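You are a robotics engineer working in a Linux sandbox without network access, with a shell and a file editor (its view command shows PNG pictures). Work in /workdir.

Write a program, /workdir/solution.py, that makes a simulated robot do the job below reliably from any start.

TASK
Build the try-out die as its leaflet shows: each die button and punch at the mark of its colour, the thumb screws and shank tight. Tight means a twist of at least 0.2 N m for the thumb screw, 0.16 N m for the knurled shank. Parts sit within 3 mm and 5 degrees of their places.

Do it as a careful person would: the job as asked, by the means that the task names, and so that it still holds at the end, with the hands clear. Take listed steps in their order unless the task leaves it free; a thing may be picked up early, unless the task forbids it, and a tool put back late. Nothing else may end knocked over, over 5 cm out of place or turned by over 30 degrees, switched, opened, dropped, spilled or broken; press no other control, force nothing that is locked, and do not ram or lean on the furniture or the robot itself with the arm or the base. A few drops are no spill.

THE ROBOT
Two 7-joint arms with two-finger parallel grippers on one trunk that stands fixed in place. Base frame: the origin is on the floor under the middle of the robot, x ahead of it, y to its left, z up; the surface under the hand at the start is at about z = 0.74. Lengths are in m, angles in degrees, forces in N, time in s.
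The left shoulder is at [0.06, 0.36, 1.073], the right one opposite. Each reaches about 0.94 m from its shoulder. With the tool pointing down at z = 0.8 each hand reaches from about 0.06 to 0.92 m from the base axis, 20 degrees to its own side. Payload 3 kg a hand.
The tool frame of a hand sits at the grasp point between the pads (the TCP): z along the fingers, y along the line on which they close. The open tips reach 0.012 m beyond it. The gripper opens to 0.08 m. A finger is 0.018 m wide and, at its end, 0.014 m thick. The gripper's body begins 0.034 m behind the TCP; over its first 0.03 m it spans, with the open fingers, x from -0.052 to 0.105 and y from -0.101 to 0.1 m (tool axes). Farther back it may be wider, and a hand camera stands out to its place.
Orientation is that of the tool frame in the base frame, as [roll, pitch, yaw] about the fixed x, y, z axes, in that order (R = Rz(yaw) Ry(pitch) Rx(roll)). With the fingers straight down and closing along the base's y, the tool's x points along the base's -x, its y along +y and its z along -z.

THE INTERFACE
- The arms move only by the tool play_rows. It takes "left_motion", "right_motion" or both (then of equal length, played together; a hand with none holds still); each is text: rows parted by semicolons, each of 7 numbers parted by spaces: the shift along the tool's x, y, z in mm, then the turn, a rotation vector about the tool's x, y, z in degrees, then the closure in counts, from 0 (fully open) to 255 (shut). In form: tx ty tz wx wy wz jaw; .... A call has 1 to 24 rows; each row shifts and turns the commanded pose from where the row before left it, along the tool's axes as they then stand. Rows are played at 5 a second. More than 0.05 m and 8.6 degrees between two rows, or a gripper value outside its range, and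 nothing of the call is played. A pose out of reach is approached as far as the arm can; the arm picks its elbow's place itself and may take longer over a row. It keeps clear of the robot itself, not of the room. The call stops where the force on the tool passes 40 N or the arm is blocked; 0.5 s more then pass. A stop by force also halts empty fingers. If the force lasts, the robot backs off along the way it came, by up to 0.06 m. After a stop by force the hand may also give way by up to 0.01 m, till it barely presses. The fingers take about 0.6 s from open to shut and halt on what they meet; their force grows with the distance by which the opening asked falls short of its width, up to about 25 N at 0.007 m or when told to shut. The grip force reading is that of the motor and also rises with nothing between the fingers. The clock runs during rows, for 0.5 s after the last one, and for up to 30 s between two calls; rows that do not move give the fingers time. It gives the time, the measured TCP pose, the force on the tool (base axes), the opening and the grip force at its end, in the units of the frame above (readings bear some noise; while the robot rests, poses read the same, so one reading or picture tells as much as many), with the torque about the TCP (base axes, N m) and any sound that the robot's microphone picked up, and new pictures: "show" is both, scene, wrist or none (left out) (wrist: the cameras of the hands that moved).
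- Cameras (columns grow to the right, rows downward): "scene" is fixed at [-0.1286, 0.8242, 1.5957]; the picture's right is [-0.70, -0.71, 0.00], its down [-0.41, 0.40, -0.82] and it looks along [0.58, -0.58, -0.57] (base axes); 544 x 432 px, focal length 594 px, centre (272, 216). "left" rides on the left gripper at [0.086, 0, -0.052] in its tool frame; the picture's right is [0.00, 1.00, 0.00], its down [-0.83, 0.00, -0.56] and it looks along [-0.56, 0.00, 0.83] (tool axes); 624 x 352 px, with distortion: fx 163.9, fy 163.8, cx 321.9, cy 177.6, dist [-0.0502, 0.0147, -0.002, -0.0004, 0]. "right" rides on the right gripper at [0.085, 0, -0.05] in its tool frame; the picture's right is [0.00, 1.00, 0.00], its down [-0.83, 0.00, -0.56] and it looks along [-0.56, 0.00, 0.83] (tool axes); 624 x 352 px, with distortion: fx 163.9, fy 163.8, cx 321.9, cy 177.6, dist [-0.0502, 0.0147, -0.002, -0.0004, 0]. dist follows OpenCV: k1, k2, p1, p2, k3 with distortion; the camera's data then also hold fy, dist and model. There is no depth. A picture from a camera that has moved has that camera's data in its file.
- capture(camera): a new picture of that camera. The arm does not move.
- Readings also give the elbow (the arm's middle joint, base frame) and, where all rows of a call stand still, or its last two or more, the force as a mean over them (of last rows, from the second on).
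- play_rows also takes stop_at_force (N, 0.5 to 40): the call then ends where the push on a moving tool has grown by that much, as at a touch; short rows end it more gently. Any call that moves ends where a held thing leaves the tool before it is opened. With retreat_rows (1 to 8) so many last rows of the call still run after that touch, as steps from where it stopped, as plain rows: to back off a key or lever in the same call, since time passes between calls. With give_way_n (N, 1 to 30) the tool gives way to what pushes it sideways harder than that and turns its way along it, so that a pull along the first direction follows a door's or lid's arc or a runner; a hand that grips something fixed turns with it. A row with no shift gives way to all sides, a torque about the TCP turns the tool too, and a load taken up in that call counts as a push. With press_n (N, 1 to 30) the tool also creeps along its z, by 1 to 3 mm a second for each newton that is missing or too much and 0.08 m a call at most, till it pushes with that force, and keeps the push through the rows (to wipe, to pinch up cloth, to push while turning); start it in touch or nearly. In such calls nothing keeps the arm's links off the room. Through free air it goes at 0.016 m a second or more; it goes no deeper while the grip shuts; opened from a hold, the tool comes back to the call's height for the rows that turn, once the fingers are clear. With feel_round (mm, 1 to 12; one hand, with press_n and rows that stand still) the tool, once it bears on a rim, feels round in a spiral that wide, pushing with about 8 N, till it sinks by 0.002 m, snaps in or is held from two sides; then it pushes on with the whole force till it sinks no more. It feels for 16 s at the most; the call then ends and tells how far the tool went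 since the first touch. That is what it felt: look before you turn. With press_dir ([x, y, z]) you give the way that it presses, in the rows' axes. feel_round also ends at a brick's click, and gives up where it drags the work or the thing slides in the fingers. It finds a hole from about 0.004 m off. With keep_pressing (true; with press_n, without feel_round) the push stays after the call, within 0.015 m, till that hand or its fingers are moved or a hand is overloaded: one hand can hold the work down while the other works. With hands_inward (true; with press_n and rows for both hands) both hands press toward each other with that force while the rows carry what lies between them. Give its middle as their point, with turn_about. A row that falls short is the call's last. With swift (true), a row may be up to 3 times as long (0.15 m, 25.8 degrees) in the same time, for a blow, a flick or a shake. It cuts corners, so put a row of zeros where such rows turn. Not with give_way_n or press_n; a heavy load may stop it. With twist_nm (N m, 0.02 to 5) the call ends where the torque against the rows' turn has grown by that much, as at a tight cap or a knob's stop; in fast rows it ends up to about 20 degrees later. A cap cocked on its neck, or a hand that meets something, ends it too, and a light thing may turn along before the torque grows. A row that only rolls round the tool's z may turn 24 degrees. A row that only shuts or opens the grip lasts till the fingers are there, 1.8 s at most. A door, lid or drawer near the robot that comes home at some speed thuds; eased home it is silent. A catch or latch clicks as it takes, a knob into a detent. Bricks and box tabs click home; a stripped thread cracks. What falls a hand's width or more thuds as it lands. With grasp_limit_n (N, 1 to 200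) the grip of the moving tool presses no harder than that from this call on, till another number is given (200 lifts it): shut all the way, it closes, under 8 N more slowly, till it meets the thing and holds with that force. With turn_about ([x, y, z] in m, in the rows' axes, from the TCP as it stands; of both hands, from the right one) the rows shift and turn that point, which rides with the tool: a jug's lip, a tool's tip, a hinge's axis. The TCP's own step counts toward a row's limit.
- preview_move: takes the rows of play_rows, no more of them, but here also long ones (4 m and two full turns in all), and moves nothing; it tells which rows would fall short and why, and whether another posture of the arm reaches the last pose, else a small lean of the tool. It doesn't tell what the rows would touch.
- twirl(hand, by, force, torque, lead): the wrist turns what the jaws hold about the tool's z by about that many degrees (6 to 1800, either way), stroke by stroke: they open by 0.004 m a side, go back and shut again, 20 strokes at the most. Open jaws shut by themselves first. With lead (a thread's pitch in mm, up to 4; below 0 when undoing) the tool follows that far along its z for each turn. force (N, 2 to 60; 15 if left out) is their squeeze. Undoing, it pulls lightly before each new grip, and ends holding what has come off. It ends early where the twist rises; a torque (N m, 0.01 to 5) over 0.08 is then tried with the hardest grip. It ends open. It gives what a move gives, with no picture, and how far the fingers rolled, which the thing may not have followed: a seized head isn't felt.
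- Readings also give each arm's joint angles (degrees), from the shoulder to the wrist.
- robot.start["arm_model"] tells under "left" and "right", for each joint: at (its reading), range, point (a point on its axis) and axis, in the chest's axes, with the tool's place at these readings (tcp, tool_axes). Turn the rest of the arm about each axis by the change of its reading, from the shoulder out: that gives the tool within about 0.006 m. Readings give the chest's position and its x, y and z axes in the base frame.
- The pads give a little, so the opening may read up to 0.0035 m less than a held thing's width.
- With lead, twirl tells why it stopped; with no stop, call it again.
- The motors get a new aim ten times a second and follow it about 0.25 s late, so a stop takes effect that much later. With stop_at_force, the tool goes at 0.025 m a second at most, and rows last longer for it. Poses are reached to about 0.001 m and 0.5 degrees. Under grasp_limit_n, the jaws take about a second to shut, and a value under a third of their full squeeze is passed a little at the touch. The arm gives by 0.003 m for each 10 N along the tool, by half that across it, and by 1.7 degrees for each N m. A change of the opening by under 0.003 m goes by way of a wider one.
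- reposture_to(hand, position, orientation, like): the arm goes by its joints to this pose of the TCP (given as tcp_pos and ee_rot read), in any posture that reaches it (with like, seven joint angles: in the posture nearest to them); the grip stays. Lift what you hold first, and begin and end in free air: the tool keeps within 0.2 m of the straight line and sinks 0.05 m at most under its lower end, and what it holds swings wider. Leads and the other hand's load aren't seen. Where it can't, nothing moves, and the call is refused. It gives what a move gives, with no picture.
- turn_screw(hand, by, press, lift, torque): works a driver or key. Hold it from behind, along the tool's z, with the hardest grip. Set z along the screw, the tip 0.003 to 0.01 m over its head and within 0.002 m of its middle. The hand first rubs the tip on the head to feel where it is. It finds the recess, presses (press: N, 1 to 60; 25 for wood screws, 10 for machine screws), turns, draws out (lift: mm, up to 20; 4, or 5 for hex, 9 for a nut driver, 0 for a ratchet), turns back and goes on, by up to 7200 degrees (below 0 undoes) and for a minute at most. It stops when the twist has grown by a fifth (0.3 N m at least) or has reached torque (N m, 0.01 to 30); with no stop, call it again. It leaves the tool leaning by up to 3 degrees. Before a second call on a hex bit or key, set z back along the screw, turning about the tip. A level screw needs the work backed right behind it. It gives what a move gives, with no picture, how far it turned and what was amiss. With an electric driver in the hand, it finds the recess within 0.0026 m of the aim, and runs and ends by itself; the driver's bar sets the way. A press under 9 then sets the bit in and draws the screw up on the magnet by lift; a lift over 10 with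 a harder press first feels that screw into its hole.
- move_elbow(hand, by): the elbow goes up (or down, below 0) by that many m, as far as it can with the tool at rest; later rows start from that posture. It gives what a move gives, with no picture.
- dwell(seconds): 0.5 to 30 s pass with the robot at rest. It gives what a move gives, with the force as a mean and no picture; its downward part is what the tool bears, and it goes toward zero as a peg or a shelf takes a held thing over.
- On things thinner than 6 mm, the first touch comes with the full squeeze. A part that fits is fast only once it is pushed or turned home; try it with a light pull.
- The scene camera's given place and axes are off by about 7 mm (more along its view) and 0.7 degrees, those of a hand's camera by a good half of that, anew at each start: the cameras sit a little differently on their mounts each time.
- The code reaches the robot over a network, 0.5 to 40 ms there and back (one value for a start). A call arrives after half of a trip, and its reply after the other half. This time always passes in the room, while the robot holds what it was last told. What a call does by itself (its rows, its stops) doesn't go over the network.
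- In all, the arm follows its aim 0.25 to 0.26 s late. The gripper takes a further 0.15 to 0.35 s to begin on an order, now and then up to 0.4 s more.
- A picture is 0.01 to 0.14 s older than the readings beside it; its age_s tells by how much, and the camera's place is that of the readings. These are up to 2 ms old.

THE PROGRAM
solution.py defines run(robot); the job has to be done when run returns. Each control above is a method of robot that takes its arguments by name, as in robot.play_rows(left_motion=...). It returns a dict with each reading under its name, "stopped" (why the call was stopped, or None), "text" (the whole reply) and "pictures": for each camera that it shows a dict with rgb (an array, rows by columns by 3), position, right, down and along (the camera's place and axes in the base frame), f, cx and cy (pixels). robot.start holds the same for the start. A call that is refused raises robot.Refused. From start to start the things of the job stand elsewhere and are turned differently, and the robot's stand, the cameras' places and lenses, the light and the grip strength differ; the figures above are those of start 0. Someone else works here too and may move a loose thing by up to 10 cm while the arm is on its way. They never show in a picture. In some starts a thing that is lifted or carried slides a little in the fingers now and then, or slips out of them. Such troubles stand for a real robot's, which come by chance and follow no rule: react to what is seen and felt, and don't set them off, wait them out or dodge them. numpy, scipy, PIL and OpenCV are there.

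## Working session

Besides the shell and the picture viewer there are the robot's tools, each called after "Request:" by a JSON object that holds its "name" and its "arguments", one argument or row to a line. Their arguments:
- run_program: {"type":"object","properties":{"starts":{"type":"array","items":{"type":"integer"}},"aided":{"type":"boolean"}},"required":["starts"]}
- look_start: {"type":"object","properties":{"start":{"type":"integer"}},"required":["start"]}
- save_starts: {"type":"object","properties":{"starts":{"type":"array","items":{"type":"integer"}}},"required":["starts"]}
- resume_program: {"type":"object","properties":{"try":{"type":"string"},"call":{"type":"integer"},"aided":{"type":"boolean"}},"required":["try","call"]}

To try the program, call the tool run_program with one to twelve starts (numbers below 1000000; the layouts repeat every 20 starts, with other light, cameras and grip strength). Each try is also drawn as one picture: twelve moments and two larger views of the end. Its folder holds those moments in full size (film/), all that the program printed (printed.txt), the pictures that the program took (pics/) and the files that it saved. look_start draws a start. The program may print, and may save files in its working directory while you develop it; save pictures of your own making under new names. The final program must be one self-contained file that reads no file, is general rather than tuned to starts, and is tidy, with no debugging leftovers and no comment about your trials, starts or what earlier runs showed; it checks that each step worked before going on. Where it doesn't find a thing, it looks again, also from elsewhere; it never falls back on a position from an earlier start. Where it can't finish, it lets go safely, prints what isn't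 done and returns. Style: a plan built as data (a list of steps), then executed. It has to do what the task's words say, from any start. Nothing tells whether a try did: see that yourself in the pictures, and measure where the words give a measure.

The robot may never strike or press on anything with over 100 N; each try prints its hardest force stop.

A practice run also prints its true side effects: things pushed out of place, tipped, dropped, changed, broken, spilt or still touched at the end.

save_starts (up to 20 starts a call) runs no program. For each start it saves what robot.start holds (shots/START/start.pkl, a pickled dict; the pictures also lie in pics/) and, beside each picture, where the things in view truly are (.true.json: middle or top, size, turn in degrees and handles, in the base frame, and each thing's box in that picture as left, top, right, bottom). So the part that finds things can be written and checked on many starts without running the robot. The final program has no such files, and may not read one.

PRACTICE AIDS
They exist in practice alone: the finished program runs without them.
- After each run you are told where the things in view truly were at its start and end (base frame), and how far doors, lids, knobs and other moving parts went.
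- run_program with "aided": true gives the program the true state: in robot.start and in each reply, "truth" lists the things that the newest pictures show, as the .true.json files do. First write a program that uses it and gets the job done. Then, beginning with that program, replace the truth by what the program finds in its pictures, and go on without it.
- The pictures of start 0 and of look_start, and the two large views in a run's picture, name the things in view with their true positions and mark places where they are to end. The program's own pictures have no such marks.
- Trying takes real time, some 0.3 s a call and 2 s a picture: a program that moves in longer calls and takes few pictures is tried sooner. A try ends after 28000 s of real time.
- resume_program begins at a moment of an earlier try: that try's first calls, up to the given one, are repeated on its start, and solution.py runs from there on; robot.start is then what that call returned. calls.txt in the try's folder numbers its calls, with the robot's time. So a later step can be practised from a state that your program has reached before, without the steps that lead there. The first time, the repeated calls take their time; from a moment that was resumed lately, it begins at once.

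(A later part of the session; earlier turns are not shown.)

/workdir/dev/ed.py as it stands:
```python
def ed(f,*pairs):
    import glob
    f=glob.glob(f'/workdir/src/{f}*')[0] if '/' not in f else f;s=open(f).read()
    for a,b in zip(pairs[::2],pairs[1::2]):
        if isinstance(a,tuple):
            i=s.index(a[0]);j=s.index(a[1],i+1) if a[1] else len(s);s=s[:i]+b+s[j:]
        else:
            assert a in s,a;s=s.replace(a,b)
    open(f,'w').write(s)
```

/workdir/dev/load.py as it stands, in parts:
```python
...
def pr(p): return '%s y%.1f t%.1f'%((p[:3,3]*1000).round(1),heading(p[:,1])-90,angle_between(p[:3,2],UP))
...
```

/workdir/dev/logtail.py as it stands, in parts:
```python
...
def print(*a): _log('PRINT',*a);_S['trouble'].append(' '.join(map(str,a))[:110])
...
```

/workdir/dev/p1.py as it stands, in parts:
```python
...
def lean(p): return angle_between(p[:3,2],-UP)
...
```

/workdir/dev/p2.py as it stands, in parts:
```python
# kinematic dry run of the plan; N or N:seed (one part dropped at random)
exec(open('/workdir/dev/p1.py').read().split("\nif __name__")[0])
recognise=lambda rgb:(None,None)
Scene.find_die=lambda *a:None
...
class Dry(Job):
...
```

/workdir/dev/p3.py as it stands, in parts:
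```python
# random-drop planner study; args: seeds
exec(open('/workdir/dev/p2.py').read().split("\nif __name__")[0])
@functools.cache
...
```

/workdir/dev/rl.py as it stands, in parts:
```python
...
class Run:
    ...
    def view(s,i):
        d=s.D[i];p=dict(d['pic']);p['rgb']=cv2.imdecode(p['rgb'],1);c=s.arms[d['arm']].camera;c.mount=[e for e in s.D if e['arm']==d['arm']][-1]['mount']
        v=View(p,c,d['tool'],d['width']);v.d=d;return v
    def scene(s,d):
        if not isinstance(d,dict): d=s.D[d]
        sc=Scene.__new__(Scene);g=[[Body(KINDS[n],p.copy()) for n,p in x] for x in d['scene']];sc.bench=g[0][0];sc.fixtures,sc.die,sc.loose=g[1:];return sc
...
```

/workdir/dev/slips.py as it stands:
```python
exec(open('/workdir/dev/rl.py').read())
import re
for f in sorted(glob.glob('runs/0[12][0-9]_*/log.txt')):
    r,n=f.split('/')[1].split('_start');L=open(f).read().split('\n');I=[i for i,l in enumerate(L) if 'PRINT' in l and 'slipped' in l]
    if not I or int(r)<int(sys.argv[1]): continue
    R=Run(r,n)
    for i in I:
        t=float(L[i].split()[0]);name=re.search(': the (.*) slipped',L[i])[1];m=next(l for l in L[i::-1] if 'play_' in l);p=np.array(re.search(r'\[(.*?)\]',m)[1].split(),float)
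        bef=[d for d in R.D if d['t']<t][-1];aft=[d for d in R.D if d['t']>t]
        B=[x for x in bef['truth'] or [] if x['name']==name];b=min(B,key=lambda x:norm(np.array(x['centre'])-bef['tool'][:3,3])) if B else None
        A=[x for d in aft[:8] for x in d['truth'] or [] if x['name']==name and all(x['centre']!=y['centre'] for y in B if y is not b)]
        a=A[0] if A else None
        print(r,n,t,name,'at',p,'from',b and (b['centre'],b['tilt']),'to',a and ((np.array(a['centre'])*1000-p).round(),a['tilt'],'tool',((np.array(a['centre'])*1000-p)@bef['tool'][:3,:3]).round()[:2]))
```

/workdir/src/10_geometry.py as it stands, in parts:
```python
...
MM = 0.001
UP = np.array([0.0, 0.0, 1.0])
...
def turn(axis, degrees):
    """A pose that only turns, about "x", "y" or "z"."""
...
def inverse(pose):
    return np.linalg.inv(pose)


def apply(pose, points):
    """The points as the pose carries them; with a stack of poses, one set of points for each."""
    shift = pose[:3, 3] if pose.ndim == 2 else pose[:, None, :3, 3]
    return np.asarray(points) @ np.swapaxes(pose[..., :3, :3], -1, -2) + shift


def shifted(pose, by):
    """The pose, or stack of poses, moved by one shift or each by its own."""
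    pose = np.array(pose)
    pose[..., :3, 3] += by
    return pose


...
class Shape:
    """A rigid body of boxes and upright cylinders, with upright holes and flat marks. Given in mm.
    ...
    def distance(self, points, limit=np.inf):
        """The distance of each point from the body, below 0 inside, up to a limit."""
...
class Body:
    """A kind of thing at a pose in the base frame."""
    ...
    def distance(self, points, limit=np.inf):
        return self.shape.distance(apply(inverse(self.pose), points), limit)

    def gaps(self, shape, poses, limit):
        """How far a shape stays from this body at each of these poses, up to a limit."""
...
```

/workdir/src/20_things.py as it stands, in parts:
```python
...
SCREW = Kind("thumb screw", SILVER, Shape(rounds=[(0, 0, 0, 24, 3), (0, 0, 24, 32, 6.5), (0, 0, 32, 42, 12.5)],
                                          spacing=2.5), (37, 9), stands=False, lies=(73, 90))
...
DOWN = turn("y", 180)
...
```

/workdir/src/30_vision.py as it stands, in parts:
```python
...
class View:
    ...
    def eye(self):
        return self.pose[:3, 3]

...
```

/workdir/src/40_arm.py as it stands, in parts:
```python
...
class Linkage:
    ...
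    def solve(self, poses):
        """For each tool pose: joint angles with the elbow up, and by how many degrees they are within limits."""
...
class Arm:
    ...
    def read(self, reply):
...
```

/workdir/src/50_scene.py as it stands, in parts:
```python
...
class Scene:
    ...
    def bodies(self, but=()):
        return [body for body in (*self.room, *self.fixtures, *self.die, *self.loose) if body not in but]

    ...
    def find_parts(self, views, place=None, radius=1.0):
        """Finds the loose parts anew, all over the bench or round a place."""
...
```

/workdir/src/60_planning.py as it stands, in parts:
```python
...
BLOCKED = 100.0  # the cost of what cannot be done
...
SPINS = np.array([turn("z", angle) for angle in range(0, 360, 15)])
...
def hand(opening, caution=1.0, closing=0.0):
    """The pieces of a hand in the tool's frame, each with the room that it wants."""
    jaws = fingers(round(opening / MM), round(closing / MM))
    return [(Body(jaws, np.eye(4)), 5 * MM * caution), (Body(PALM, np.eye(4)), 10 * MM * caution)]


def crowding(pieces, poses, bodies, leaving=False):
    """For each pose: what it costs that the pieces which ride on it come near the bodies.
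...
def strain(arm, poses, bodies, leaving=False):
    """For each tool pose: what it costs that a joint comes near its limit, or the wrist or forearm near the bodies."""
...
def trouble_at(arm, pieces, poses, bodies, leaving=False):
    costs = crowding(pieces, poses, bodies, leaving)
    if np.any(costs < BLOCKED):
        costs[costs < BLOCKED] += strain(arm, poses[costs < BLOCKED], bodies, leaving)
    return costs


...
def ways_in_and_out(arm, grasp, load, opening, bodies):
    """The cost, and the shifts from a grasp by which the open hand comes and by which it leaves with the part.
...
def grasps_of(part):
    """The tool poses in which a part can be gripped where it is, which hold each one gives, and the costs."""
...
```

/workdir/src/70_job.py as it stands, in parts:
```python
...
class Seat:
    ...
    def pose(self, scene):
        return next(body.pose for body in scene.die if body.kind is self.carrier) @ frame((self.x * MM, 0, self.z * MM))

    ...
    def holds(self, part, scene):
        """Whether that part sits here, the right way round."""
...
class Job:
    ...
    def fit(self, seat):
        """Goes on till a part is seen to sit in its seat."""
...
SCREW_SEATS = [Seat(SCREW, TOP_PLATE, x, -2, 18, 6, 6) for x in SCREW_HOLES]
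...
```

View /tmp/o.png

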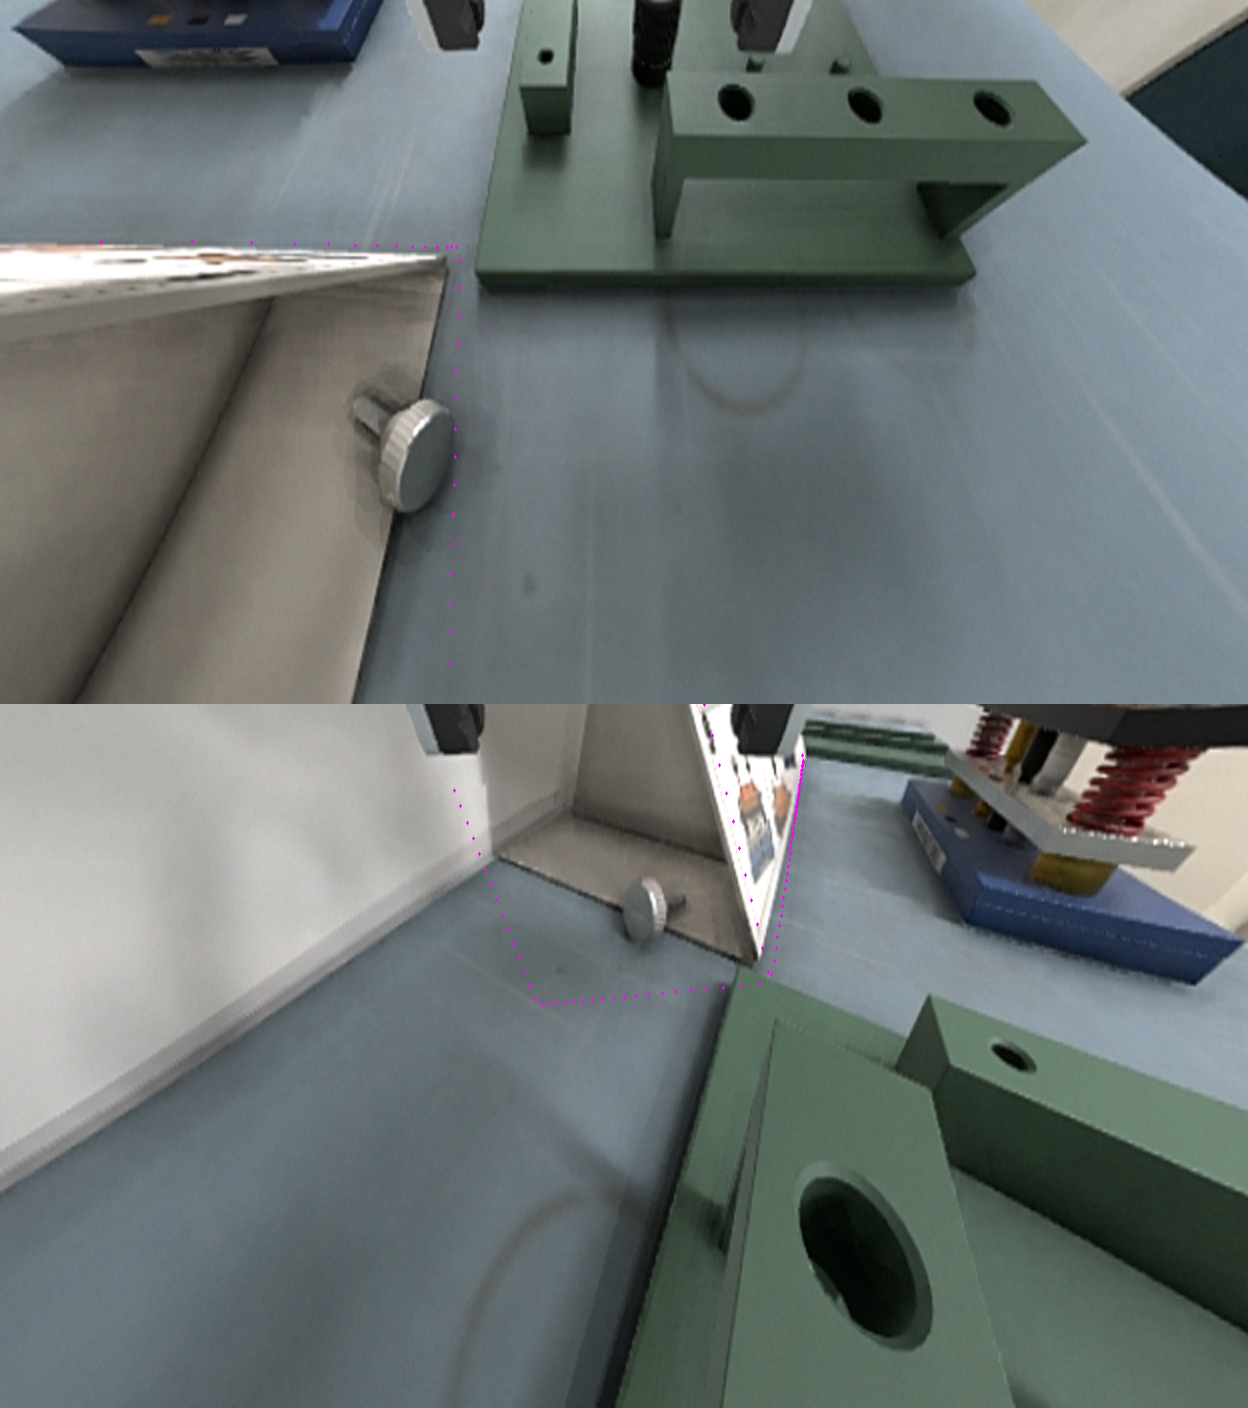

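```bash
cd /workdir; export OMP_NUM_THREADS=1; cat > /tmp/a.py <<'E'
exec(open('/workdir/dev/rl.py').read())
R=Run(23,104);S=R.scene(270)
for i,P in (270,[(447,262),(355,700),(274,297),(75,700)]),(275,[(755,259),(497,153),(572,112),(724,156)]):
    v=R.view(i)
    for X,Y in P:
        r=v.camera.rays[int(250-Y*250/704)*624+int(624-X/2)]@v.pose[:3,:3].T;p=v.eye+r*(0.742-v.eye[2])/r[2];print(i,apply(inverse(S.bench.pose),p)/MM)
print(apply(inverse(S.bench.pose),np.array([.803,.096,.75]))/MM)
R=Run(23,103);d=R.X[0];S=R.scene(d);a=R.arm(d);T=d['target'];print(pr(T),a.linkage.solve([T]),a.joints,a.linkage.low,a.linkage.high)
for b in S.bodies(): 
    c=crowding(hand(.08,3),T[None],[b])[0]
    if c: print(b.kind.name,c)
top=T[:3,3]-UP*.03;G=shifted(SPINS@DOWN,top)
for arm in R.arms.values(): print(trouble_at(arm,hand(.036),G,S.bodies()).round(),arm.linkage.solve(G)[1].round())
print(a.linkage.solve(G)[0].round()[::3],a.linkage.solve(shifted(G,UP*.03))[1].round())
E
python /tmp/a.py; cat src/10_geometry.py | sed -n 1,285p
```

```text
270 [ 20.01 205.25   2.  ]
270 [131.51 204.73   2.  ]
270 [ 34.07 120.02   2.  ]
270 [127.59 118.66   2.  ]
275 [ 21.78 203.52   2.  ]
275 [214.46 204.88   2.  ]
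275 [204.17 117.72   2.  ]
275 [ 58.47 117.91   2.  ]
[ 76.81 202.46  10.  ]
[ 304.3 -558.8  898. ] y0.0 t180.0 (array([[-39.17, -20.78,  -0.03, 171.09,  -0.03,  29.69, -39.16]]), array([2.91])) [-40.1  -4.  -16.8 149.5  -2.4  34.5 -39.7] [-164.  -99. -164.    6. -164.  -33. -209.] [164.  99. 164. 174. 164. 179. 119.]
[103. 103. 103. 103. 103. 103. 103. 103. 103. 103. 103. 103. 103. 103. 103. 103. 103. 103. 103. 103. 103. 103. 103. 103.] [-90. -90. -90. -90. -90. -90. -90. -90. -90. -90. -90. -90. -90. -90. -90. -90. -90. -90. -90. -90. -90. -90. -90. -90.]
[102. 102. 102. 102. 102. 102. 102. 102. 102. 102. 102. 102. 103. 103. 102. 102. 102. 102. 102. 102. 102. 102. 102. 102.] [  3.   3.   3.   3.   3.   3.   3.   2.   2.   2.   2.   2. -10.  -7.   2.   2.   2.   3.   3.   3.   3.   3.   3.   3.]
[[ -39.  -14.   -0.  171.   -0.   22.  -39.]
 [ -39.  -14.   -0.  171.   -0.   22.  -84.]
 [ -39.  -14.   -0.  171.   -0.   22. -129.]
 [ -39.  -14.   -0.  172.   -0.   22. -174.]
 [ -39.  -14.   -0.  172.   -0.   22. -219.]
 [ -39.  -14.   -0.  172.   -0.   22.   96.]
 [ -39.  -14.   -0.  171.   -0.   22.   51.]
 [ -39.  -14.   -0.  171.   -0.   22.    6.]] [  3.   3.   3.   3.   3.   3.   3.   3.   3.   3.   3.   3. -10.  -7.   3.   3.   3.   3.   3.   3.   3.   3.   3.   3.]
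import base64
import collections
import contextlib
import dataclasses
import functools
import itertools
import re
import zlib

import cv2
import numpy as np
from scipy import ndimage, sparse
from scipy.spatial import KDTree
from scipy.spatial.transform import Rotation

MM = 0.001
UP = np.array([0.0, 0.0, 1.0])


# ------------------------------------------------------------------ geometry

def frame(position=(0, 0, 0), axes=None):
    """A pose as a 4 x 4 matrix."""
    pose = np.eye(4)
    pose[:3, 3] = position
    if axes is not None:
        pose[:3, :3] = axes
    return pose


def turn(axis, degrees):
    """A pose that only turns, about "x", "y" or "z"."""
    i, j = {"x": (1, 2), "y": (2, 0), "z": (0, 1)}[axis]
    cos, sin = np.cos(np.radians(degrees)), np.sin(np.radians(degrees))
    pose = np.eye(4)
    pose[i, i], pose[i, j], pose[j, i], pose[j, j] = cos, -sin, sin, cos
    return pose


def inverse(pose):
    return np.linalg.inv(pose)


def apply(pose, points):
    """The points as the pose carries them; with a stack of poses, one set of points for each."""
    shift = pose[:3, 3] if pose.ndim == 2 else pose[:, None, :3, 3]
    return np.asarray(points) @ np.swapaxes(pose[..., :3, :3], -1, -2) + shift


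def shifted(pose, by):
    """The pose, or stack of poses, moved by one shift or each by its own."""
    pose = np.array(pose)
    pose[..., :3, 3] += by
    return pose


def nudged(pose, step):
    """The pose shifted by step[:3] and turned in place by step[3:], both in base axes."""
    return frame(pose[:3, 3] + step[:3], cv2.Rodrigues(np.asarray(step[3:], float))[0] @ pose[:3, :3])


def step_between(start, end):
    """The step for which nudged(start, step) is end."""
    rotation = Rotation.from_matrix(end[:3, :3] @ start[:3, :3].T)
    return np.r_[end[:3, 3] - start[:3, 3], rotation.as_rotvec()]


def mismatch(a, b):
    """How far apart two poses are, in metres; a degree counts as a millimetre."""
    step = step_between(a, b)
    return max(norm(step[:3]), np.degrees(norm(step[3:])) * MM)


def along_lines(knots, metres, degrees):
    """Poses on the straight lines from knot to knot, at most so far apart, and closer at both ends."""
    steps = [step_between(a, b) for a, b in zip(knots, knots[1:])]
    marks = np.cumsum([0] + [max(norm(step[:3]) / metres, np.degrees(norm(step[3:])) / degrees, 1e-6) for step in steps])
    strides = np.ones(int(np.ceil(marks[-1])))
    if len(strides) > 1:
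        strides = np.r_[0.4, strides[1:], 0.6, 0.2]
    stops = np.interp(np.cumsum(strides) / strides.sum() * marks[-1], marks, range(len(knots)))[:-1]
    return np.array([nudged(knots[int(at)], steps[int(at)] * (at % 1)) for at in stops] + [knots[-1]])


def norm(vectors):
    return np.sqrt(np.sum(np.square(vectors), axis=-1))


def unit(vectors):
    return vectors / np.maximum(norm(vectors), 1e-12)[..., None]


def heading(vector):
    return np.degrees(np.arctan2(vector[1], vector[0]))


def angle_between(a, b):
    return np.degrees(np.arccos(np.clip(unit(a) @ unit(b), -1, 1)))


def wrapped(degrees, period=360):
    return (degrees + period / 2) % period - period / 2


def spread(low, high, spacing):
    """The middles of the equal pieces, each about `spacing` long, into which a span is cut."""
    count = max(1, round((high - low) / spacing))
    return low + (np.arange(count) + 0.5) / count * (high - low)


def lattice(xs, ys, zs):
    return np.stack(np.meshgrid(xs, ys, zs, indexing="ij"), -1)


def line_samples(a, b, spacing):
    """Points inside a segment, each with its direction."""
    along = np.subtract(b, a)
    return [(*(a + unit(along) * run), *unit(along)) for run in spread(0, norm(along), spacing)]


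def circle_samples(x, y, z, radius):
    """Points on a level circle, each with its tangent."""
    a = np.arange(20) * np.pi / 10
    return np.c_[x + radius * np.cos(a), y + radius * np.sin(a), z + 0 * a, -np.sin(a), np.cos(a), 0 * a]


def box_distance(gaps):
    """The signed distance of a point that is this far outside each of a few crossed slabs."""
    return np.sqrt(sum(np.maximum(gap, 0) ** 2 for gap in gaps)) + np.minimum(functools.reduce(np.maximum, gaps), 0)


class Shape:
    """A rigid body of boxes and upright cylinders, with upright holes and flat marks. Given in mm.

    boxes and marks: (x0, x1, y0, y1, z0, z1); rounds and holes: (x, y, z0, z1, radius).
    """

    def __init__(self, boxes=(), rounds=(), holes=(), marks=(), spacing=3.0):
        self.boxes, self.marks = np.reshape(boxes, (-1, 3, 2)) * MM, np.reshape(marks, (-1, 3, 2)) * MM
        self.rounds, self.holes = np.reshape(rounds, (-1, 5)) * MM, np.reshape(holes, (-1, 5)) * MM
        self.spacing = spacing * MM
        edges = [circle_samples(x, y, z, r) for x, y, z0, z1, r in (*self.rounds, *self.holes) for z in (z0, z1)]
        for box in (*self.boxes, *self.marks):
            for a, b in itertools.combinations(sorted(set(itertools.product(*box))), 2):
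                if np.count_nonzero(np.subtract(a, b)) == 1:
                    edges.append(line_samples(a, b, self.spacing))
        self.edges = np.vstack(edges)
        corners = [corner for box in self.boxes for corner in itertools.product(*box)]
        self.hull = np.vstack([self.edges[:, :3], np.reshape(corners, (-1, 3))])
        self.low, self.high = self.hull.min(0), self.hull.max(0)
        self.middle, self.size = (self.low + self.high) / 2, self.high - self.low
        self.reach = norm(self.hull - self.middle).max()

    def skin(self):
        """Points spread evenly over the outside, the normal at each, and whether it lies over a bore."""
        samples = []
        for box, axis, side in itertools.product(self.boxes, range(3), range(2)):
            spans = [[box[k, side]] if k == axis else spread(*box[k], self.spacing) for k in range(3)]
            samples += [(*point, *np.eye(3)[axis] * (2 * side - 1)) for point in itertools.product(*spans)]
        for x, y, z0, z1, radius in self.rounds:
            rings = [(radius, z, 1, 0) for z in spread(z0, z1, self.spacing)]
            rings += [(r, z, 0, up) for r in spread(0, radius, self.spacing) for z, up in ((z0, -1), (z1, 1))]
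            samples += [(x + r * np.cos(a), y + r * np.sin(a), z, out * np.cos(a), out * np.sin(a), up)
                        for r, z, out, up in rings for a in spread(0, 2 * np.pi, self.spacing / r) + z / MM]
        points, normals = np.hsplit(np.array(samples), 2)
        outside = self.distance(points + normals * MM / 10) > 0
        return points[outside], normals[outside], self.distance(points[outside]) > MM / 10

    def hit(self, eye, rays, grow=0.0):
        """At which multiple of each ray from the eye the body is first met (inf: never). Holes count as filled."""
        rays = np.ascontiguousarray(rays.T) + 1e-12

        def slab(axis, low, high):
            a, b = (low - grow - eye[axis]) / rays[axis], (high + grow - eye[axis]) / rays[axis]
            return np.minimum(a, b), np.maximum(a, b)

        def tube(x, y, radius):
            off, flat = eye[:2] - (x, y), rays[0] ** 2 + rays[1] ** 2
            nearest = -(off @ rays[:2]) / flat
            half = np.sqrt(np.maximum(nearest ** 2 - (off @ off - (radius + grow) ** 2) / flat, 0))
            return nearest - half, nearest + half

        first = np.full(rays.shape[1], np.inf)
        for spans in itertools.chain(([slab(axis, *box[axis]) for axis in range(3)] for box in self.boxes),
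                                     ([tube(x, y, r), slab(2, z0, z1)] for x, y, z0, z1, r in self.rounds)):
            enter = functools.reduce(np.maximum, [span[0] for span in spans])
            leave = functools.reduce(np.minimum, [span[1] for span in spans])
            first = np.where((enter < leave) & (leave > 0), np.minimum(first, enter), first)
        return first

    def distance(self, points, limit=np.inf):
        """The distance of each point from the body, below 0 inside, up to a limit."""
        points = np.ascontiguousarray(np.moveaxis(points, -1, 0))
        low, high = points.reshape(3, -1).min(1) - limit, points.reshape(3, -1).max(1) + limit

        def from_rounds(rounds):
            for x, y, z0, z1, r in rounds:
                if low[0] < x + r and x - r < high[0] and low[1] < y + r and y - r < high[1] and low[2] < z1:
                    yield box_distance([np.hypot(points[0] - x, points[1] - y) - r,
                                        np.maximum(z0 - points[2], points[2] - z1)])

        boxes = [box_distance([np.maximum(a - along, along - b) for along, (a, b) in zip(points, box)])
                 for box in self.boxes[np.all((self.boxes[..., 1] > low) & (self.boxes[..., 0] < high), 1)]]
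        nearest = functools.reduce(np.minimum, [*boxes, *from_rounds(self.rounds)], np.full(points.shape[1:], limit))
        for hole in from_rounds(self.holes + np.array([0, 0, -MM, 3 * MM, 0])):
            nearest = np.maximum(nearest, -hole)
        return nearest

    def outline(self, eye):
        """The edge points, with tangents, that an eye at this place can see."""
        samples = [self.edges]
        for x, y, z0, z1, radius in self.rounds:
            off = eye[:2] - (x, y)
            if norm(off) > 1.5 * radius:
                for side in (-1, 1):
                    a = np.arctan2(off[1], off[0]) + side * np.arccos(radius / norm(off))
                    foot = (x + radius * np.cos(a), y + radius * np.sin(a))
                    samples.append(line_samples((*foot, z0), (*foot, z1), self.spacing))
        samples = np.vstack(samples)
        return samples[self.hit(eye, samples[:, :3] - eye, -0.05 * MM) > 1]


class Body:
    """A kind of thing at a pose in the base frame."""

    def __init__(self, kind, pose, movable=False):
        self.kind, self.shape, self.pose = kind, kind.shape, pose
        self.movable = movable  # plans may count on its being put aside first

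    @property
    def middle(self):
        return apply(self.pose, self.shape.middle)

    @property
    def sight(self):
        """The point to look at."""
        return self.middle + UP * max(self.hull[:, 2].max() - self.middle[2] - 4 * MM, 0)

    @property
    def hull(self):
        return apply(self.pose, self.shape.hull)

    @property
    def tilt(self):
        return angle_between(self.pose[:3, 2], UP)

    def hit(self, eye, rays, grow=0.0):
        """How far each ray of length 1 runs from the eye to the body (inf: it misses)."""
        first = np.full(len(rays), np.inf, np.float32)
        to_middle = (self.middle - eye).astype(rays.dtype)
        near = to_middle @ to_middle - (rays @ to_middle) ** 2 < (self.shape.reach + 2 * grow) ** 2
        if near.any():
            first[near] = self.shape.hit(apply(inverse(self.pose), eye), rays[near] @ self.pose[:3, :3], grow)
        return first

    def distance(self, points, limit=np.inf):
        return self.shape.distance(apply(inverse(self.pose), points), limit)

    def gaps(self, shape, poses, limit):
        """How far a shape stays from this body at each of these poses, up to a limit."""
        to_here = inverse(self.pose) @ poses
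        to_there, gaps = inverse(to_here), np.full(len(poses), limit)
        middles = apply(to_here, [shape.middle])[:, 0]
        near = self.shape.distance(middles) < shape.reach + limit
        near &= shape.distance(apply(to_there, [self.shape.middle])[:, 0]) < self.shape.reach + limit
        if near.any():
            close = np.all((self.shape.hull > middles[near].min(0) - shape.reach - limit)
                           & (self.shape.hull < middles[near].max(0) + shape.reach + limit), 1)
            if close.any():
                gaps[near] = shape.distance(apply(to_there[near], self.shape.hull[close]), limit).min(1)
            back = self.shape.distance(apply(to_here[near], shape.hull), limit).min(1)
            gaps[near] = np.minimum(gaps[near], back)
        return gaps

    def outline(self, eye):
        samples = self.shape.outline(apply(inverse(self.pose), eye))
        return apply(self.pose, samples[:, :3]), samples[:, 3:] @ self.pose[:3, :3].T


def move_together(bodies, pose):
    """Gives the first body that pose; the others ride along with it."""
    motion = pose @ inverse(bodies[0].pose)
    for body in bodies:
        body.pose = motion @ body.pose
```

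```bash
cd /workdir; export OMP_NUM_THREADS=1; PYTHONPATH=dev python - <<'E'
from ed import ed
ed('20','Shape(boxes=[(0, 190, -210, 210, 0, 297)], spacing=10))','Shape(\n    boxes=[(0, 10, -210, 210, 0, 297), (10, 190, -125, 125, 0, 297)], spacing=10))')
ed('40',"        slack = np.minimum(np.minimum(joints - self.low, self.high - joints).min(1), np.abs(joints[:, 3]) - 38)\n",
"""        to_limits = np.minimum(joints - self.low, self.high - joints) + (0, 0, 0, 3, 0, 0, 0)  # the elbow may fold up
        slack = np.minimum(to_limits.min(1), np.abs(joints[:, 3]) - 38)
""")
ed('60',"""        return (np.maximum(arm.distance(points) - 0.68, 0) / 0.05) ** 2
""","""        return np.maximum((arm.distance(points) - 0.68) / 0.05, (0.335 - arm.distance(points)) / 0.02).clip(0) ** 2
""")
E
cat dev/t11.py; ls runs | grep -c "0\(1[789]\|2[0-3]\)"; du -sh runs
cat > /tmp/a.py <<'E'
exec(open('/workdir/dev/p2.py').read().split("\nif __name")[0].replace('recognise=lambda rgb:(None,None)',''))
exec(open('/workdir/dev/rl.py').read().split('\n',1)[1])
R=Run(23,104)
for I in (207,208,209),(268,269,270),(271,272,273),(274,275,276):
    S=R.scene(I[0]);V=[R.view(i) for i in I];S.loose=[p for p in S.loose if p.kind is not SCREW];S.find_parts(V,np.array([.8,.1,.75]),.12)
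    for p in S.loose:
        if p.kind is SCREW: print(I,pr(p.pose),(p.middle-(.803,.096,.75))/MM);good=S
J=Dry(list(R.arms.values()),good)
for a in J.arms: a.pose=a.rest
try: J.fit(SCREW_SEATS[1])
except Trouble as e: print(e)
print(J.o)
E
python /tmp/a.py
```

```text
# replays the close inspections of an aided run: RUN_START[_view]
exec(open('/workdir/dev/rl.py').read())
import re
def groups(r,s):
    L=open(f'/workdir/runs/{int(r):03d}_start{s}/log.txt').read().split('\n');V=[];name=None
    for l in L:
        if m:=re.search(r'\. view (\d+)',l): V.append(int(m[1]))
        if m:=re.search(r'holds (\w+) ([a-z ]+) \[(.*?)\]',l): yield V[-3:],KINDS[m[2]],np.array(m[3].split(),float)*MM,m[1]
def judge(sc,truth,place,kind):
    o=[];T=[t for t in truth if t['name'] in KINDS and t['name']!='die shoe']
    for p in sc.loose:
        if norm((p.middle-place)[:2])>.12 or p.kind is SHANK: continue
        c=[t for t in T if t['name']==p.kind.name]
        if not c: continue
        t=min(c,key=lambda t:norm(p.middle-t['centre']));e=(p.middle-t['centre'])/MM;main=p.kind is kind and norm(p.middle-place)<.02;dt=min(abs(p.tilt-t['tilt']),abs(180-p.tilt-t['tilt']) if p.kind.ends_alike else 999)
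        if norm(e)>(1.5 if main else 5) or dt>(4 if main else 20): o.append(f"{'*'*int(main)}{p.kind.name} e{e.round(1)} T{p.tilt:.0f}/{t['tilt']}")
    return o
if __name__=='__main__':
  for n in sys.argv[1:]:
    r,s,*only=n.split('_');R=Run(r,s);t0=time.process_time();k=0
    for V,kind,pos,held in groups(r,s):
        if only and str(V[-1]) not in only: continue
        sc=R.scene(V[0]);views=[R.view(i) for i in V];ex=min((p for p in sc.loose if p.kind is kind),key=lambda p:norm(p.pose[:3,3]-pos));known=list(sc.loose);truth=max((v.d['truth'] or [] for v in views),key=len)
        if not only and held=='False' and ex.tilt<3 and kind.colour not in(SILVER,BLACK,STEEL): continue
        sc.find_parts(views,ex.middle,.12);k+=1;o=judge(sc,truth,ex.middle,kind)
        new=[p for p in sc.loose if p.kind is kind and p not in known and norm(p.middle-ex.middle)<.04]
        if not new: o.append('NOT FOUND')
        elif kind is SHANK and norm(new[0].middle-ex.middle)>.0015: o.append('shank '+str((new[0].middle-ex.middle)/MM))
        lost=collections.Counter(p.kind.name for p in known)-collections.Counter(p.kind.name for p in sc.loose)
        if lost: o.append('lost '+str(list(lost)))
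        if o: print(n,V[-1],kind.name,held,'|',*o,flush=True)
    print(n,k,'%.0fs'%(time.process_time()-t0))
45
6.2G	runs
(207, 208, 209) [801.5  77.6 742.9] y75.0 t72.5 [ 2.94  1.1  -0.83]
(268, 269, 270) [794.3  79.4 742.7] y63.9 t72.0 [-0.85  1.7  -0.79]
(271, 272, 273) [817.1  77.3 742.7] y-247.5 t73.3 [ 7.63  0.34 -1.29]
(274, 275, 276) [797.3  77.9 742.8] y69.2 t73.5 [ 0.93  0.88 -1.24]
the thumb screw can neither be gripped nor pushed free
['PUSH ts [ -1. -19.] L38']
```

```bash
cd /workdir; export OMP_NUM_THREADS=1; cat > /tmp/a.py <<'E'
exec(open('/workdir/dev/p2.py').read().split("\nif __name")[0].replace('recognise=lambda rgb:(None,None)',''))
exec(open('/workdir/dev/rl.py').read().split('\n',1)[1])
R=Run(23,104)
for I in (274,275,276),:
    S=R.scene(I[0]);V=[R.view(i) for i in I];S.loose=[p for p in S.loose if p.kind is not SCREW];S.find_parts(V,np.array([.8,.1,.75]),.12)
p=[p for p in S.loose if p.kind is SCREW][0];a=R.arms['left'];a.pose=a.rest
G,W,C=grasps_of(p);w=holds(SCREW)[1][W];m=(C<BLOCKED)&(abs(w-.025)<.001);G=G[m];print(len(G));ok=np.ones(len(G),bool)
for b in S.bodies(but=[p]):
    c=crowding(hand(.032,1,.007),G,[b]);ok&=c<BLOCKED;print(b.kind.name,(c<BLOCKED).sum(),ok.sum())
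s=strain(a,G[ok],S.bodies(but=[p]));print(s.round(),a.linkage.solve(G[ok])[1].round(),[round(lean(g)) for g in G[ok]])
for g,k in zip(G[ok][s<BLOCKED],W[m][ok][s<BLOCKED]): print(pr(g),ways_in_and_out(a,g,Body(SCREW,holds(SCREW)[0][k]),.032,S.bodies(but=[p])))
print(apply(inverse(S.bench.pose),p.hull)[:,1].max())
E
python /tmp/a.py
```

```text
2442
bench 215 215
leaflet 852 2
walls and shelf 1724 1
parts tray 1182 0
plate board 2442 0
die shoe 2386 0
gold die button 2442 0
black die button 2432 0
silver die button 2442 0
brass collar 2442 0
brass collar 2442 0
guide plate 2408 0
die spring 2442 0
die spring 2430 0
punch plate 2370 0
gold punch 2442 0
black punch 2406 0
silver punch 2406 0
top plate 2362 0
thumb screw 2442 0
knurled shank 2442 0Traceback (most recent call last):
  File "/tmp/a.py", line 10, in <module>
    s=strain(a,G[ok],S.bodies(but=[p]));print(s.round(),a.linkage.solve(G[ok])[1].round(),[round(lean(g)) for g in G[ok]])
  File "/workdir/src/60_planning.py", line 49, in strain
    gaps = np.min([body.distance(balls, 0.1).min(1) for body in bodies], 0) - 0.06
                   ~~~~~~~~~~~~~^^^^^^^^^^^^
  File "/workdir/src/10_geometry.py", line 258, in distance
    return self.shape.distance(apply(inverse(self.pose), points), limit)
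           ~~~~~~~~~~~~~~~~~~~^^^^^^^^^^^^^^^^^^^^^^^^^^^^^^^^^^^^^^^^^^
  File "/workdir/src/10_geometry.py", line 195, in distance
    low, high = points.reshape(3, -1).min(1) - limit, points.reshape(3, -1).max(1) + limit
                ~~~~~~~~~~~~~~~~~~~~~~~~~^^^
    return umr_minimum(a, axis, None, out, keepdims, initial, where)
ValueError: zero-size array to reduction operation minimum which has no identity
```

```bash
cd /workdir; export OMP_NUM_THREADS=1; cat > /tmp/a.py <<'E'
exec(open('/workdir/dev/p2.py').read().split("\nif __name")[0].replace('recognise=lambda rgb:(None,None)',''))
exec(open('/workdir/dev/rl.py').read().split('\n',1)[1])
R=Run(23,104)
for I in (274,275,276),:
    S=R.scene(I[0]);V=[R.view(i) for i in I];S.loose=[p for p in S.loose if p.kind is not SCREW];S.find_parts(V,np.array([.8,.1,.75]),.12)
p=[p for p in S.loose if p.kind is SCREW][0];a=R.arms['left'];a.pose=a.rest
for sk in 12,20,30:
  G,W,C=grasps_of(p);w=holds(SCREW)[1][W];m=(C<BLOCKED)&(abs(w-.025)<.001);G=G[m];ok=np.ones(len(G),bool);G[:,:3,:3]=turn('z',sk)[:3,:3]@G[:,:3,:3]
  for b in S.bodies(but=[p])[:4]:
    c=crowding(hand(.032,1,.007),G,[b]);ok&=c<BLOCKED;print(b.kind.name,(c<BLOCKED).sum(),ok.sum(),end=';')
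  if not ok.any(): continue
  s=strain(a,G[ok],S.bodies(but=[p]));print(s.round(),a.linkage.solve(G[ok])[1].round(),[round(lean(g)) for g in G[ok]])
  for g,k in list(zip(G[ok][s<BLOCKED],W[m][ok][s<BLOCKED]))[:4]: print(pr(g),ways_in_and_out(a,g,Body(SCREW,holds(SCREW)[0][k]),.032,S.bodies(but=[p])))
print(apply(inverse(S.bench.pose),p.hull)[:,1].max())
E
python /tmp/a.py; python dev/slips.py 023
```

```text
bench 215 215;leaflet 838 1;walls and shelf 2076 1;parts tray 1392 1;[103.] [-90.] [27]
bench 215 215;leaflet 822 0;walls and shelf 2072 0;parts tray 1475 0;bench 215 215;leaflet 753 0;walls and shelf 2000 0;parts tray 1509 0;0.22766011433533995
023 101 719.0 guide plate at [ 719.9 -438.7  801.1] from ([0.72, -0.44, 0.767], 0) to (array([  1.,  -1., -34.]), 0, 'tool', array([-5., -0.]))
023 101 1184.3 silver punch at [770.6 299.5 826. ] from ([0.771, 0.3, 0.769], 0) to (array([  0.,   0., -57.]), 0, 'tool', array([-1.,  1.]))
023 104 614.0 die spring at [598.3  47.2 796. ] from ([0.599, 0.047, 0.755], 0) to (array([ -2.,   3., -41.]), 0, 'tool', array([-1.,  4.]))
023 104 654.7 die spring at [647.2 -45.9 836.7] from ([0.595, 0.05, 0.785], 0) to (array([ 52.,  59., -86.]), 90, 'tool', array([-78.,   2.]))
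023 104 1305.1 thumb screw at [664.5 112.9 841.8] from ([0.683, 0.169, 0.804], 1) to (array([138., -17., -92.]), 78, 'tool', array([ -2., 138.]))
023 106 336.9 black die button at [622.2 216.8 795.9] from ([0.582, 0.333, 0.792], 0) to (array([ -4.,  36., -34.]), 0, 'tool', array([-8., 35.]))
023 106 878.5 die spring at [719.5 178.7 807.6] from ([0.719, 0.182, 0.767], 0) to (array([ -0.,   3., -41.]), 0, 'tool', array([-11.,   0.]))
023 106 1001.6 die spring at [668.4 191.7 835.4] from ([0.521, 0.39, 0.77], 1) to (array([-13.,  32., -68.]), 0, 'tool', array([12., 33.]))
023 109 950.3 punch plate at [ 606.4 -391.5  800.3] from ([0.607, -0.392, 0.768], 0) to (array([ -0.,  -0., -32.]), 0, 'tool', array([1., 1.]))
023 109 1068.4 gold punch at [665.3  36.2 847.1] from ([0.778, 0.293, 0.798], 1) to (array([  -3.,   19., -101.]), 87, 'tool', array([-0., 19.]))
023 98 1458.2 thumb screw at [659.1 209.7 834.4] from ([0.632, 0.247, 0.814], 1) to (array([-112., -176.,  -85.]), 73, 'tool', array([  90., -188.]))
```

```bash
cd /workdir; export OMP_NUM_THREADS=1; cat >> /tmp/a.py <<'E'
G,W,C=grasps_of(p);w=holds(SCREW)[1][W];m=(C<BLOCKED)&(abs(w-.025)<.001)&(abs(G[:,2,1])<.01)&(G[:,1,2]<-.3);G=G[m];G[:,:3,:3]=turn('z',20)[:3,:3]@G[:,:3,:3]
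for g in G[::3]: print(pr(inverse(S.bench.pose)@g),[[round(b.gaps(pc.shape,g[None],.02)[0]/MM,1) for pc,_ in hand(.032,1,.007)] for b in S.bodies()[:4]],a.linkage.solve([g])[1])
E
sed -i 's/for sk in 12,20,30:/for sk in ():/' /tmp/a.py; python /tmp/a.py | sed 's/np.float64//g'
```

```text
0.22766011433533995
[ 82.8 217.8  13.3] y-89.4 t156.5 [[(-1.3), (14.3)], [(3.5), (-8.9)], [(20.0), (20.0)], [(13.2), (10.5)]] [19.83]
[ 83.8 220.5  19.7] y-89.4 t156.5 [[(5.1), (20.0)], [(3.7), (-8.6)], [(20.0), (20.0)], [(16.8), (12.0)]] [20.37]
[ 82.8 217.8  13.3] y-89.4 t146.5 [[(-1.7), (-6.6)], [(4.6), (-4.2)], [(20.0), (20.0)], [(12.8), (10.4)]] [20.77]
[ 84.1 221.5  19.1] y-89.4 t146.5 [[(4.2), (-0.8)], [(6.2), (-3.2)], [(20.0), (20.0)], [(15.6), (11.7)]] [21.16]
[ 82.8 217.8  13.3] y-89.4 t136.5 [[(-1.6), (-14.3)], [(5.6), (1.6)], [(20.0), (20.0)], [(12.7), (0.5)]] [20.01]
[ 84.4 222.4  18.4] y-89.4 t136.5 [[(3.5), (-12.5)], [(9.2), (6.2)], [(20.0), (20.0)], [(14.8), (-0.4)]] [20.24]
[ 82.8 217.8  13.3] y-89.4 t126.5 [[(-1.1), (-14.5)], [(7.4), (13.7)], [(20.0), (20.0)], [(12.7), (-4.2)]] [17.73]
[ 84.7 223.1  17.5] y-89.4 t126.5 [[(3.1), (-14.0)], [(12.2), (19.0)], [(20.0), (20.0)], [(14.6), (-7.0)]] [17.75]
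[ 82.8 217.8  13.3] y-89.4 t116.5 [[(-0.1), (-13.8)], [(9.4), (20.0)], [(20.0), (20.0)], [(12.6), (-6.9)]] [13.76]
[ 84.9 223.7  16.4] y-89.4 t116.5 [[(3.0), (-13.7)], [(15.2), (20.0)], [(20.0), (20.0)], [(14.8), (-11.4)]] [13.49]
[ 82.8 217.8  13.3] y-89.4 t106.5 [[(1.3), (-14.8)], [(11.6), (20.0)], [(20.0), (20.0)], [(12.5), (-9.7)]] [7.22]
[ 85.1 224.1  15.3] y-89.4 t106.5 [[(3.2), (-14.9)], [(17.9), (20.0)], [(20.0), (20.0)], [(14.8), (-14.5)]] [6.44]
[ 82.8 217.8  13.3] y-89.4 t96.5 [[(3.0), (-14.7)], [(13.7), (20.0)], [(20.0), (20.0)], [(12.5), (-19.2)]] [-7.6]
[ 85.1 224.4  14.1] y-89.4 t96.5 [[(3.8), (-14.5)], [(17.6), (20.0)], [(20.0), (20.0)], [(14.8), (-18.8)]] [-13.32]
[ 82.8 217.8  13.3] y-89.4 t86.5 [[(0.2), (-14.0)], [(14.9), (20.0)], [(20.0), (20.0)], [(12.5), (-18.6)]] [-90.]
[ 85.2 224.4  12.9] y-89.4 t86.5 [[(-0.2), (-13.8)], [(17.4), (20.0)], [(20.0), (20.0)], [(14.8), (-18.2)]] [-90.]
[ 82.8 217.8  13.3] y-269.4 t86.5 [[(0.2), (-14.8)], [(14.9), (20.0)], [(20.0), (20.0)], [(12.5), (-18.6)]] [-90.]
[ 85.2 224.4  12.9] y-269.4 t86.5 [[(-0.2), (-14.8)], [(17.4), (20.0)], [(20.0), (20.0)], [(14.8), (-18.2)]] [-90.]
[ 82.8 217.8  13.3] y-269.4 t96.5 [[(3.0), (-14.0)], [(13.7), (20.0)], [(20.0), (20.0)], [(12.5), (-19.2)]] [-7.57]
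[ 85.1 224.4  14.1] y-269.4 t96.5 [[(3.8), (-13.2)], [(17.6), (20.0)], [(20.0), (20.0)], [(14.8), (-18.8)]] [-13.32]
[ 82.8 217.8  13.3] y-269.4 t106.5 [[(1.3), (-14.8)], [(11.6), (20.0)], [(20.0), (20.0)], [(12.5), (-9.7)]] [7.23]
[ 85.1 224.1  15.3] y-269.4 t106.5 [[(3.2), (-14.6)], [(17.9), (20.0)], [(20.0), (20.0)], [(14.8), (-14.5)]] [6.45]
[ 82.8 217.8  13.3] y-269.4 t116.5 [[(-0.1), (-12.8)], [(9.4), (2.7)], [(20.0), (20.0)], [(12.6), (-6.9)]] [13.76]
[ 84.9 223.7  16.4] y-269.4 t116.5 [[(3.0), (-9.6)], [(15.2), (8.7)], [(20.0), (20.0)], [(14.8), (-11.4)]] [13.49]
[ 82.8 217.8  13.3] y-269.4 t126.5 [[(-1.1), (-1.2)], [(7.4), (-11.0)], [(20.0), (20.0)], [(12.7), (-4.2)]] [17.73]
[ 84.7 223.1  17.5] y-269.4 t126.5 [[(3.1), (3.0)], [(12.2), (-7.3)], [(20.0), (20.0)], [(14.6), (-7.0)]] [17.75]
[ 82.8 217.8  13.3] y-269.4 t136.5 [[(-1.6), (10.8)], [(5.6), (-8.2)], [(20.0), (20.0)], [(12.7), (0.5)]] [20.01]
[ 84.4 222.4  18.4] y-269.4 t136.5 [[(3.5), (15.9)], [(9.2), (-9.3)], [(20.0), (20.0)], [(14.8), (-0.4)]] [20.24]
[ 82.8 217.8  13.3] y-269.4 t146.5 [[(-1.7), (20.0)], [(4.6), (-6.8)], [(20.0), (20.0)], [(12.8), (10.4)]] [20.77]
[ 84.1 221.5  19.1] y-269.4 t146.5 [[(4.2), (20.0)], [(6.2), (-6.2)], [(20.0), (20.0)], [(15.6), (11.7)]] [21.16]
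[ 82.8 217.8  13.3] y-269.4 t156.5 [[(-1.3), (20.0)], [(3.5), (-6.8)], [(20.0), (20.0)], [(13.2), (10.5)]] [19.83]
[ 83.8 220.5  19.7] y-269.4 t156.5 [[(5.1), (20.0)], [(3.7), (-7.8)], [(20.0), (20.0)], [(16.8), (12.0)]] [20.37]
```

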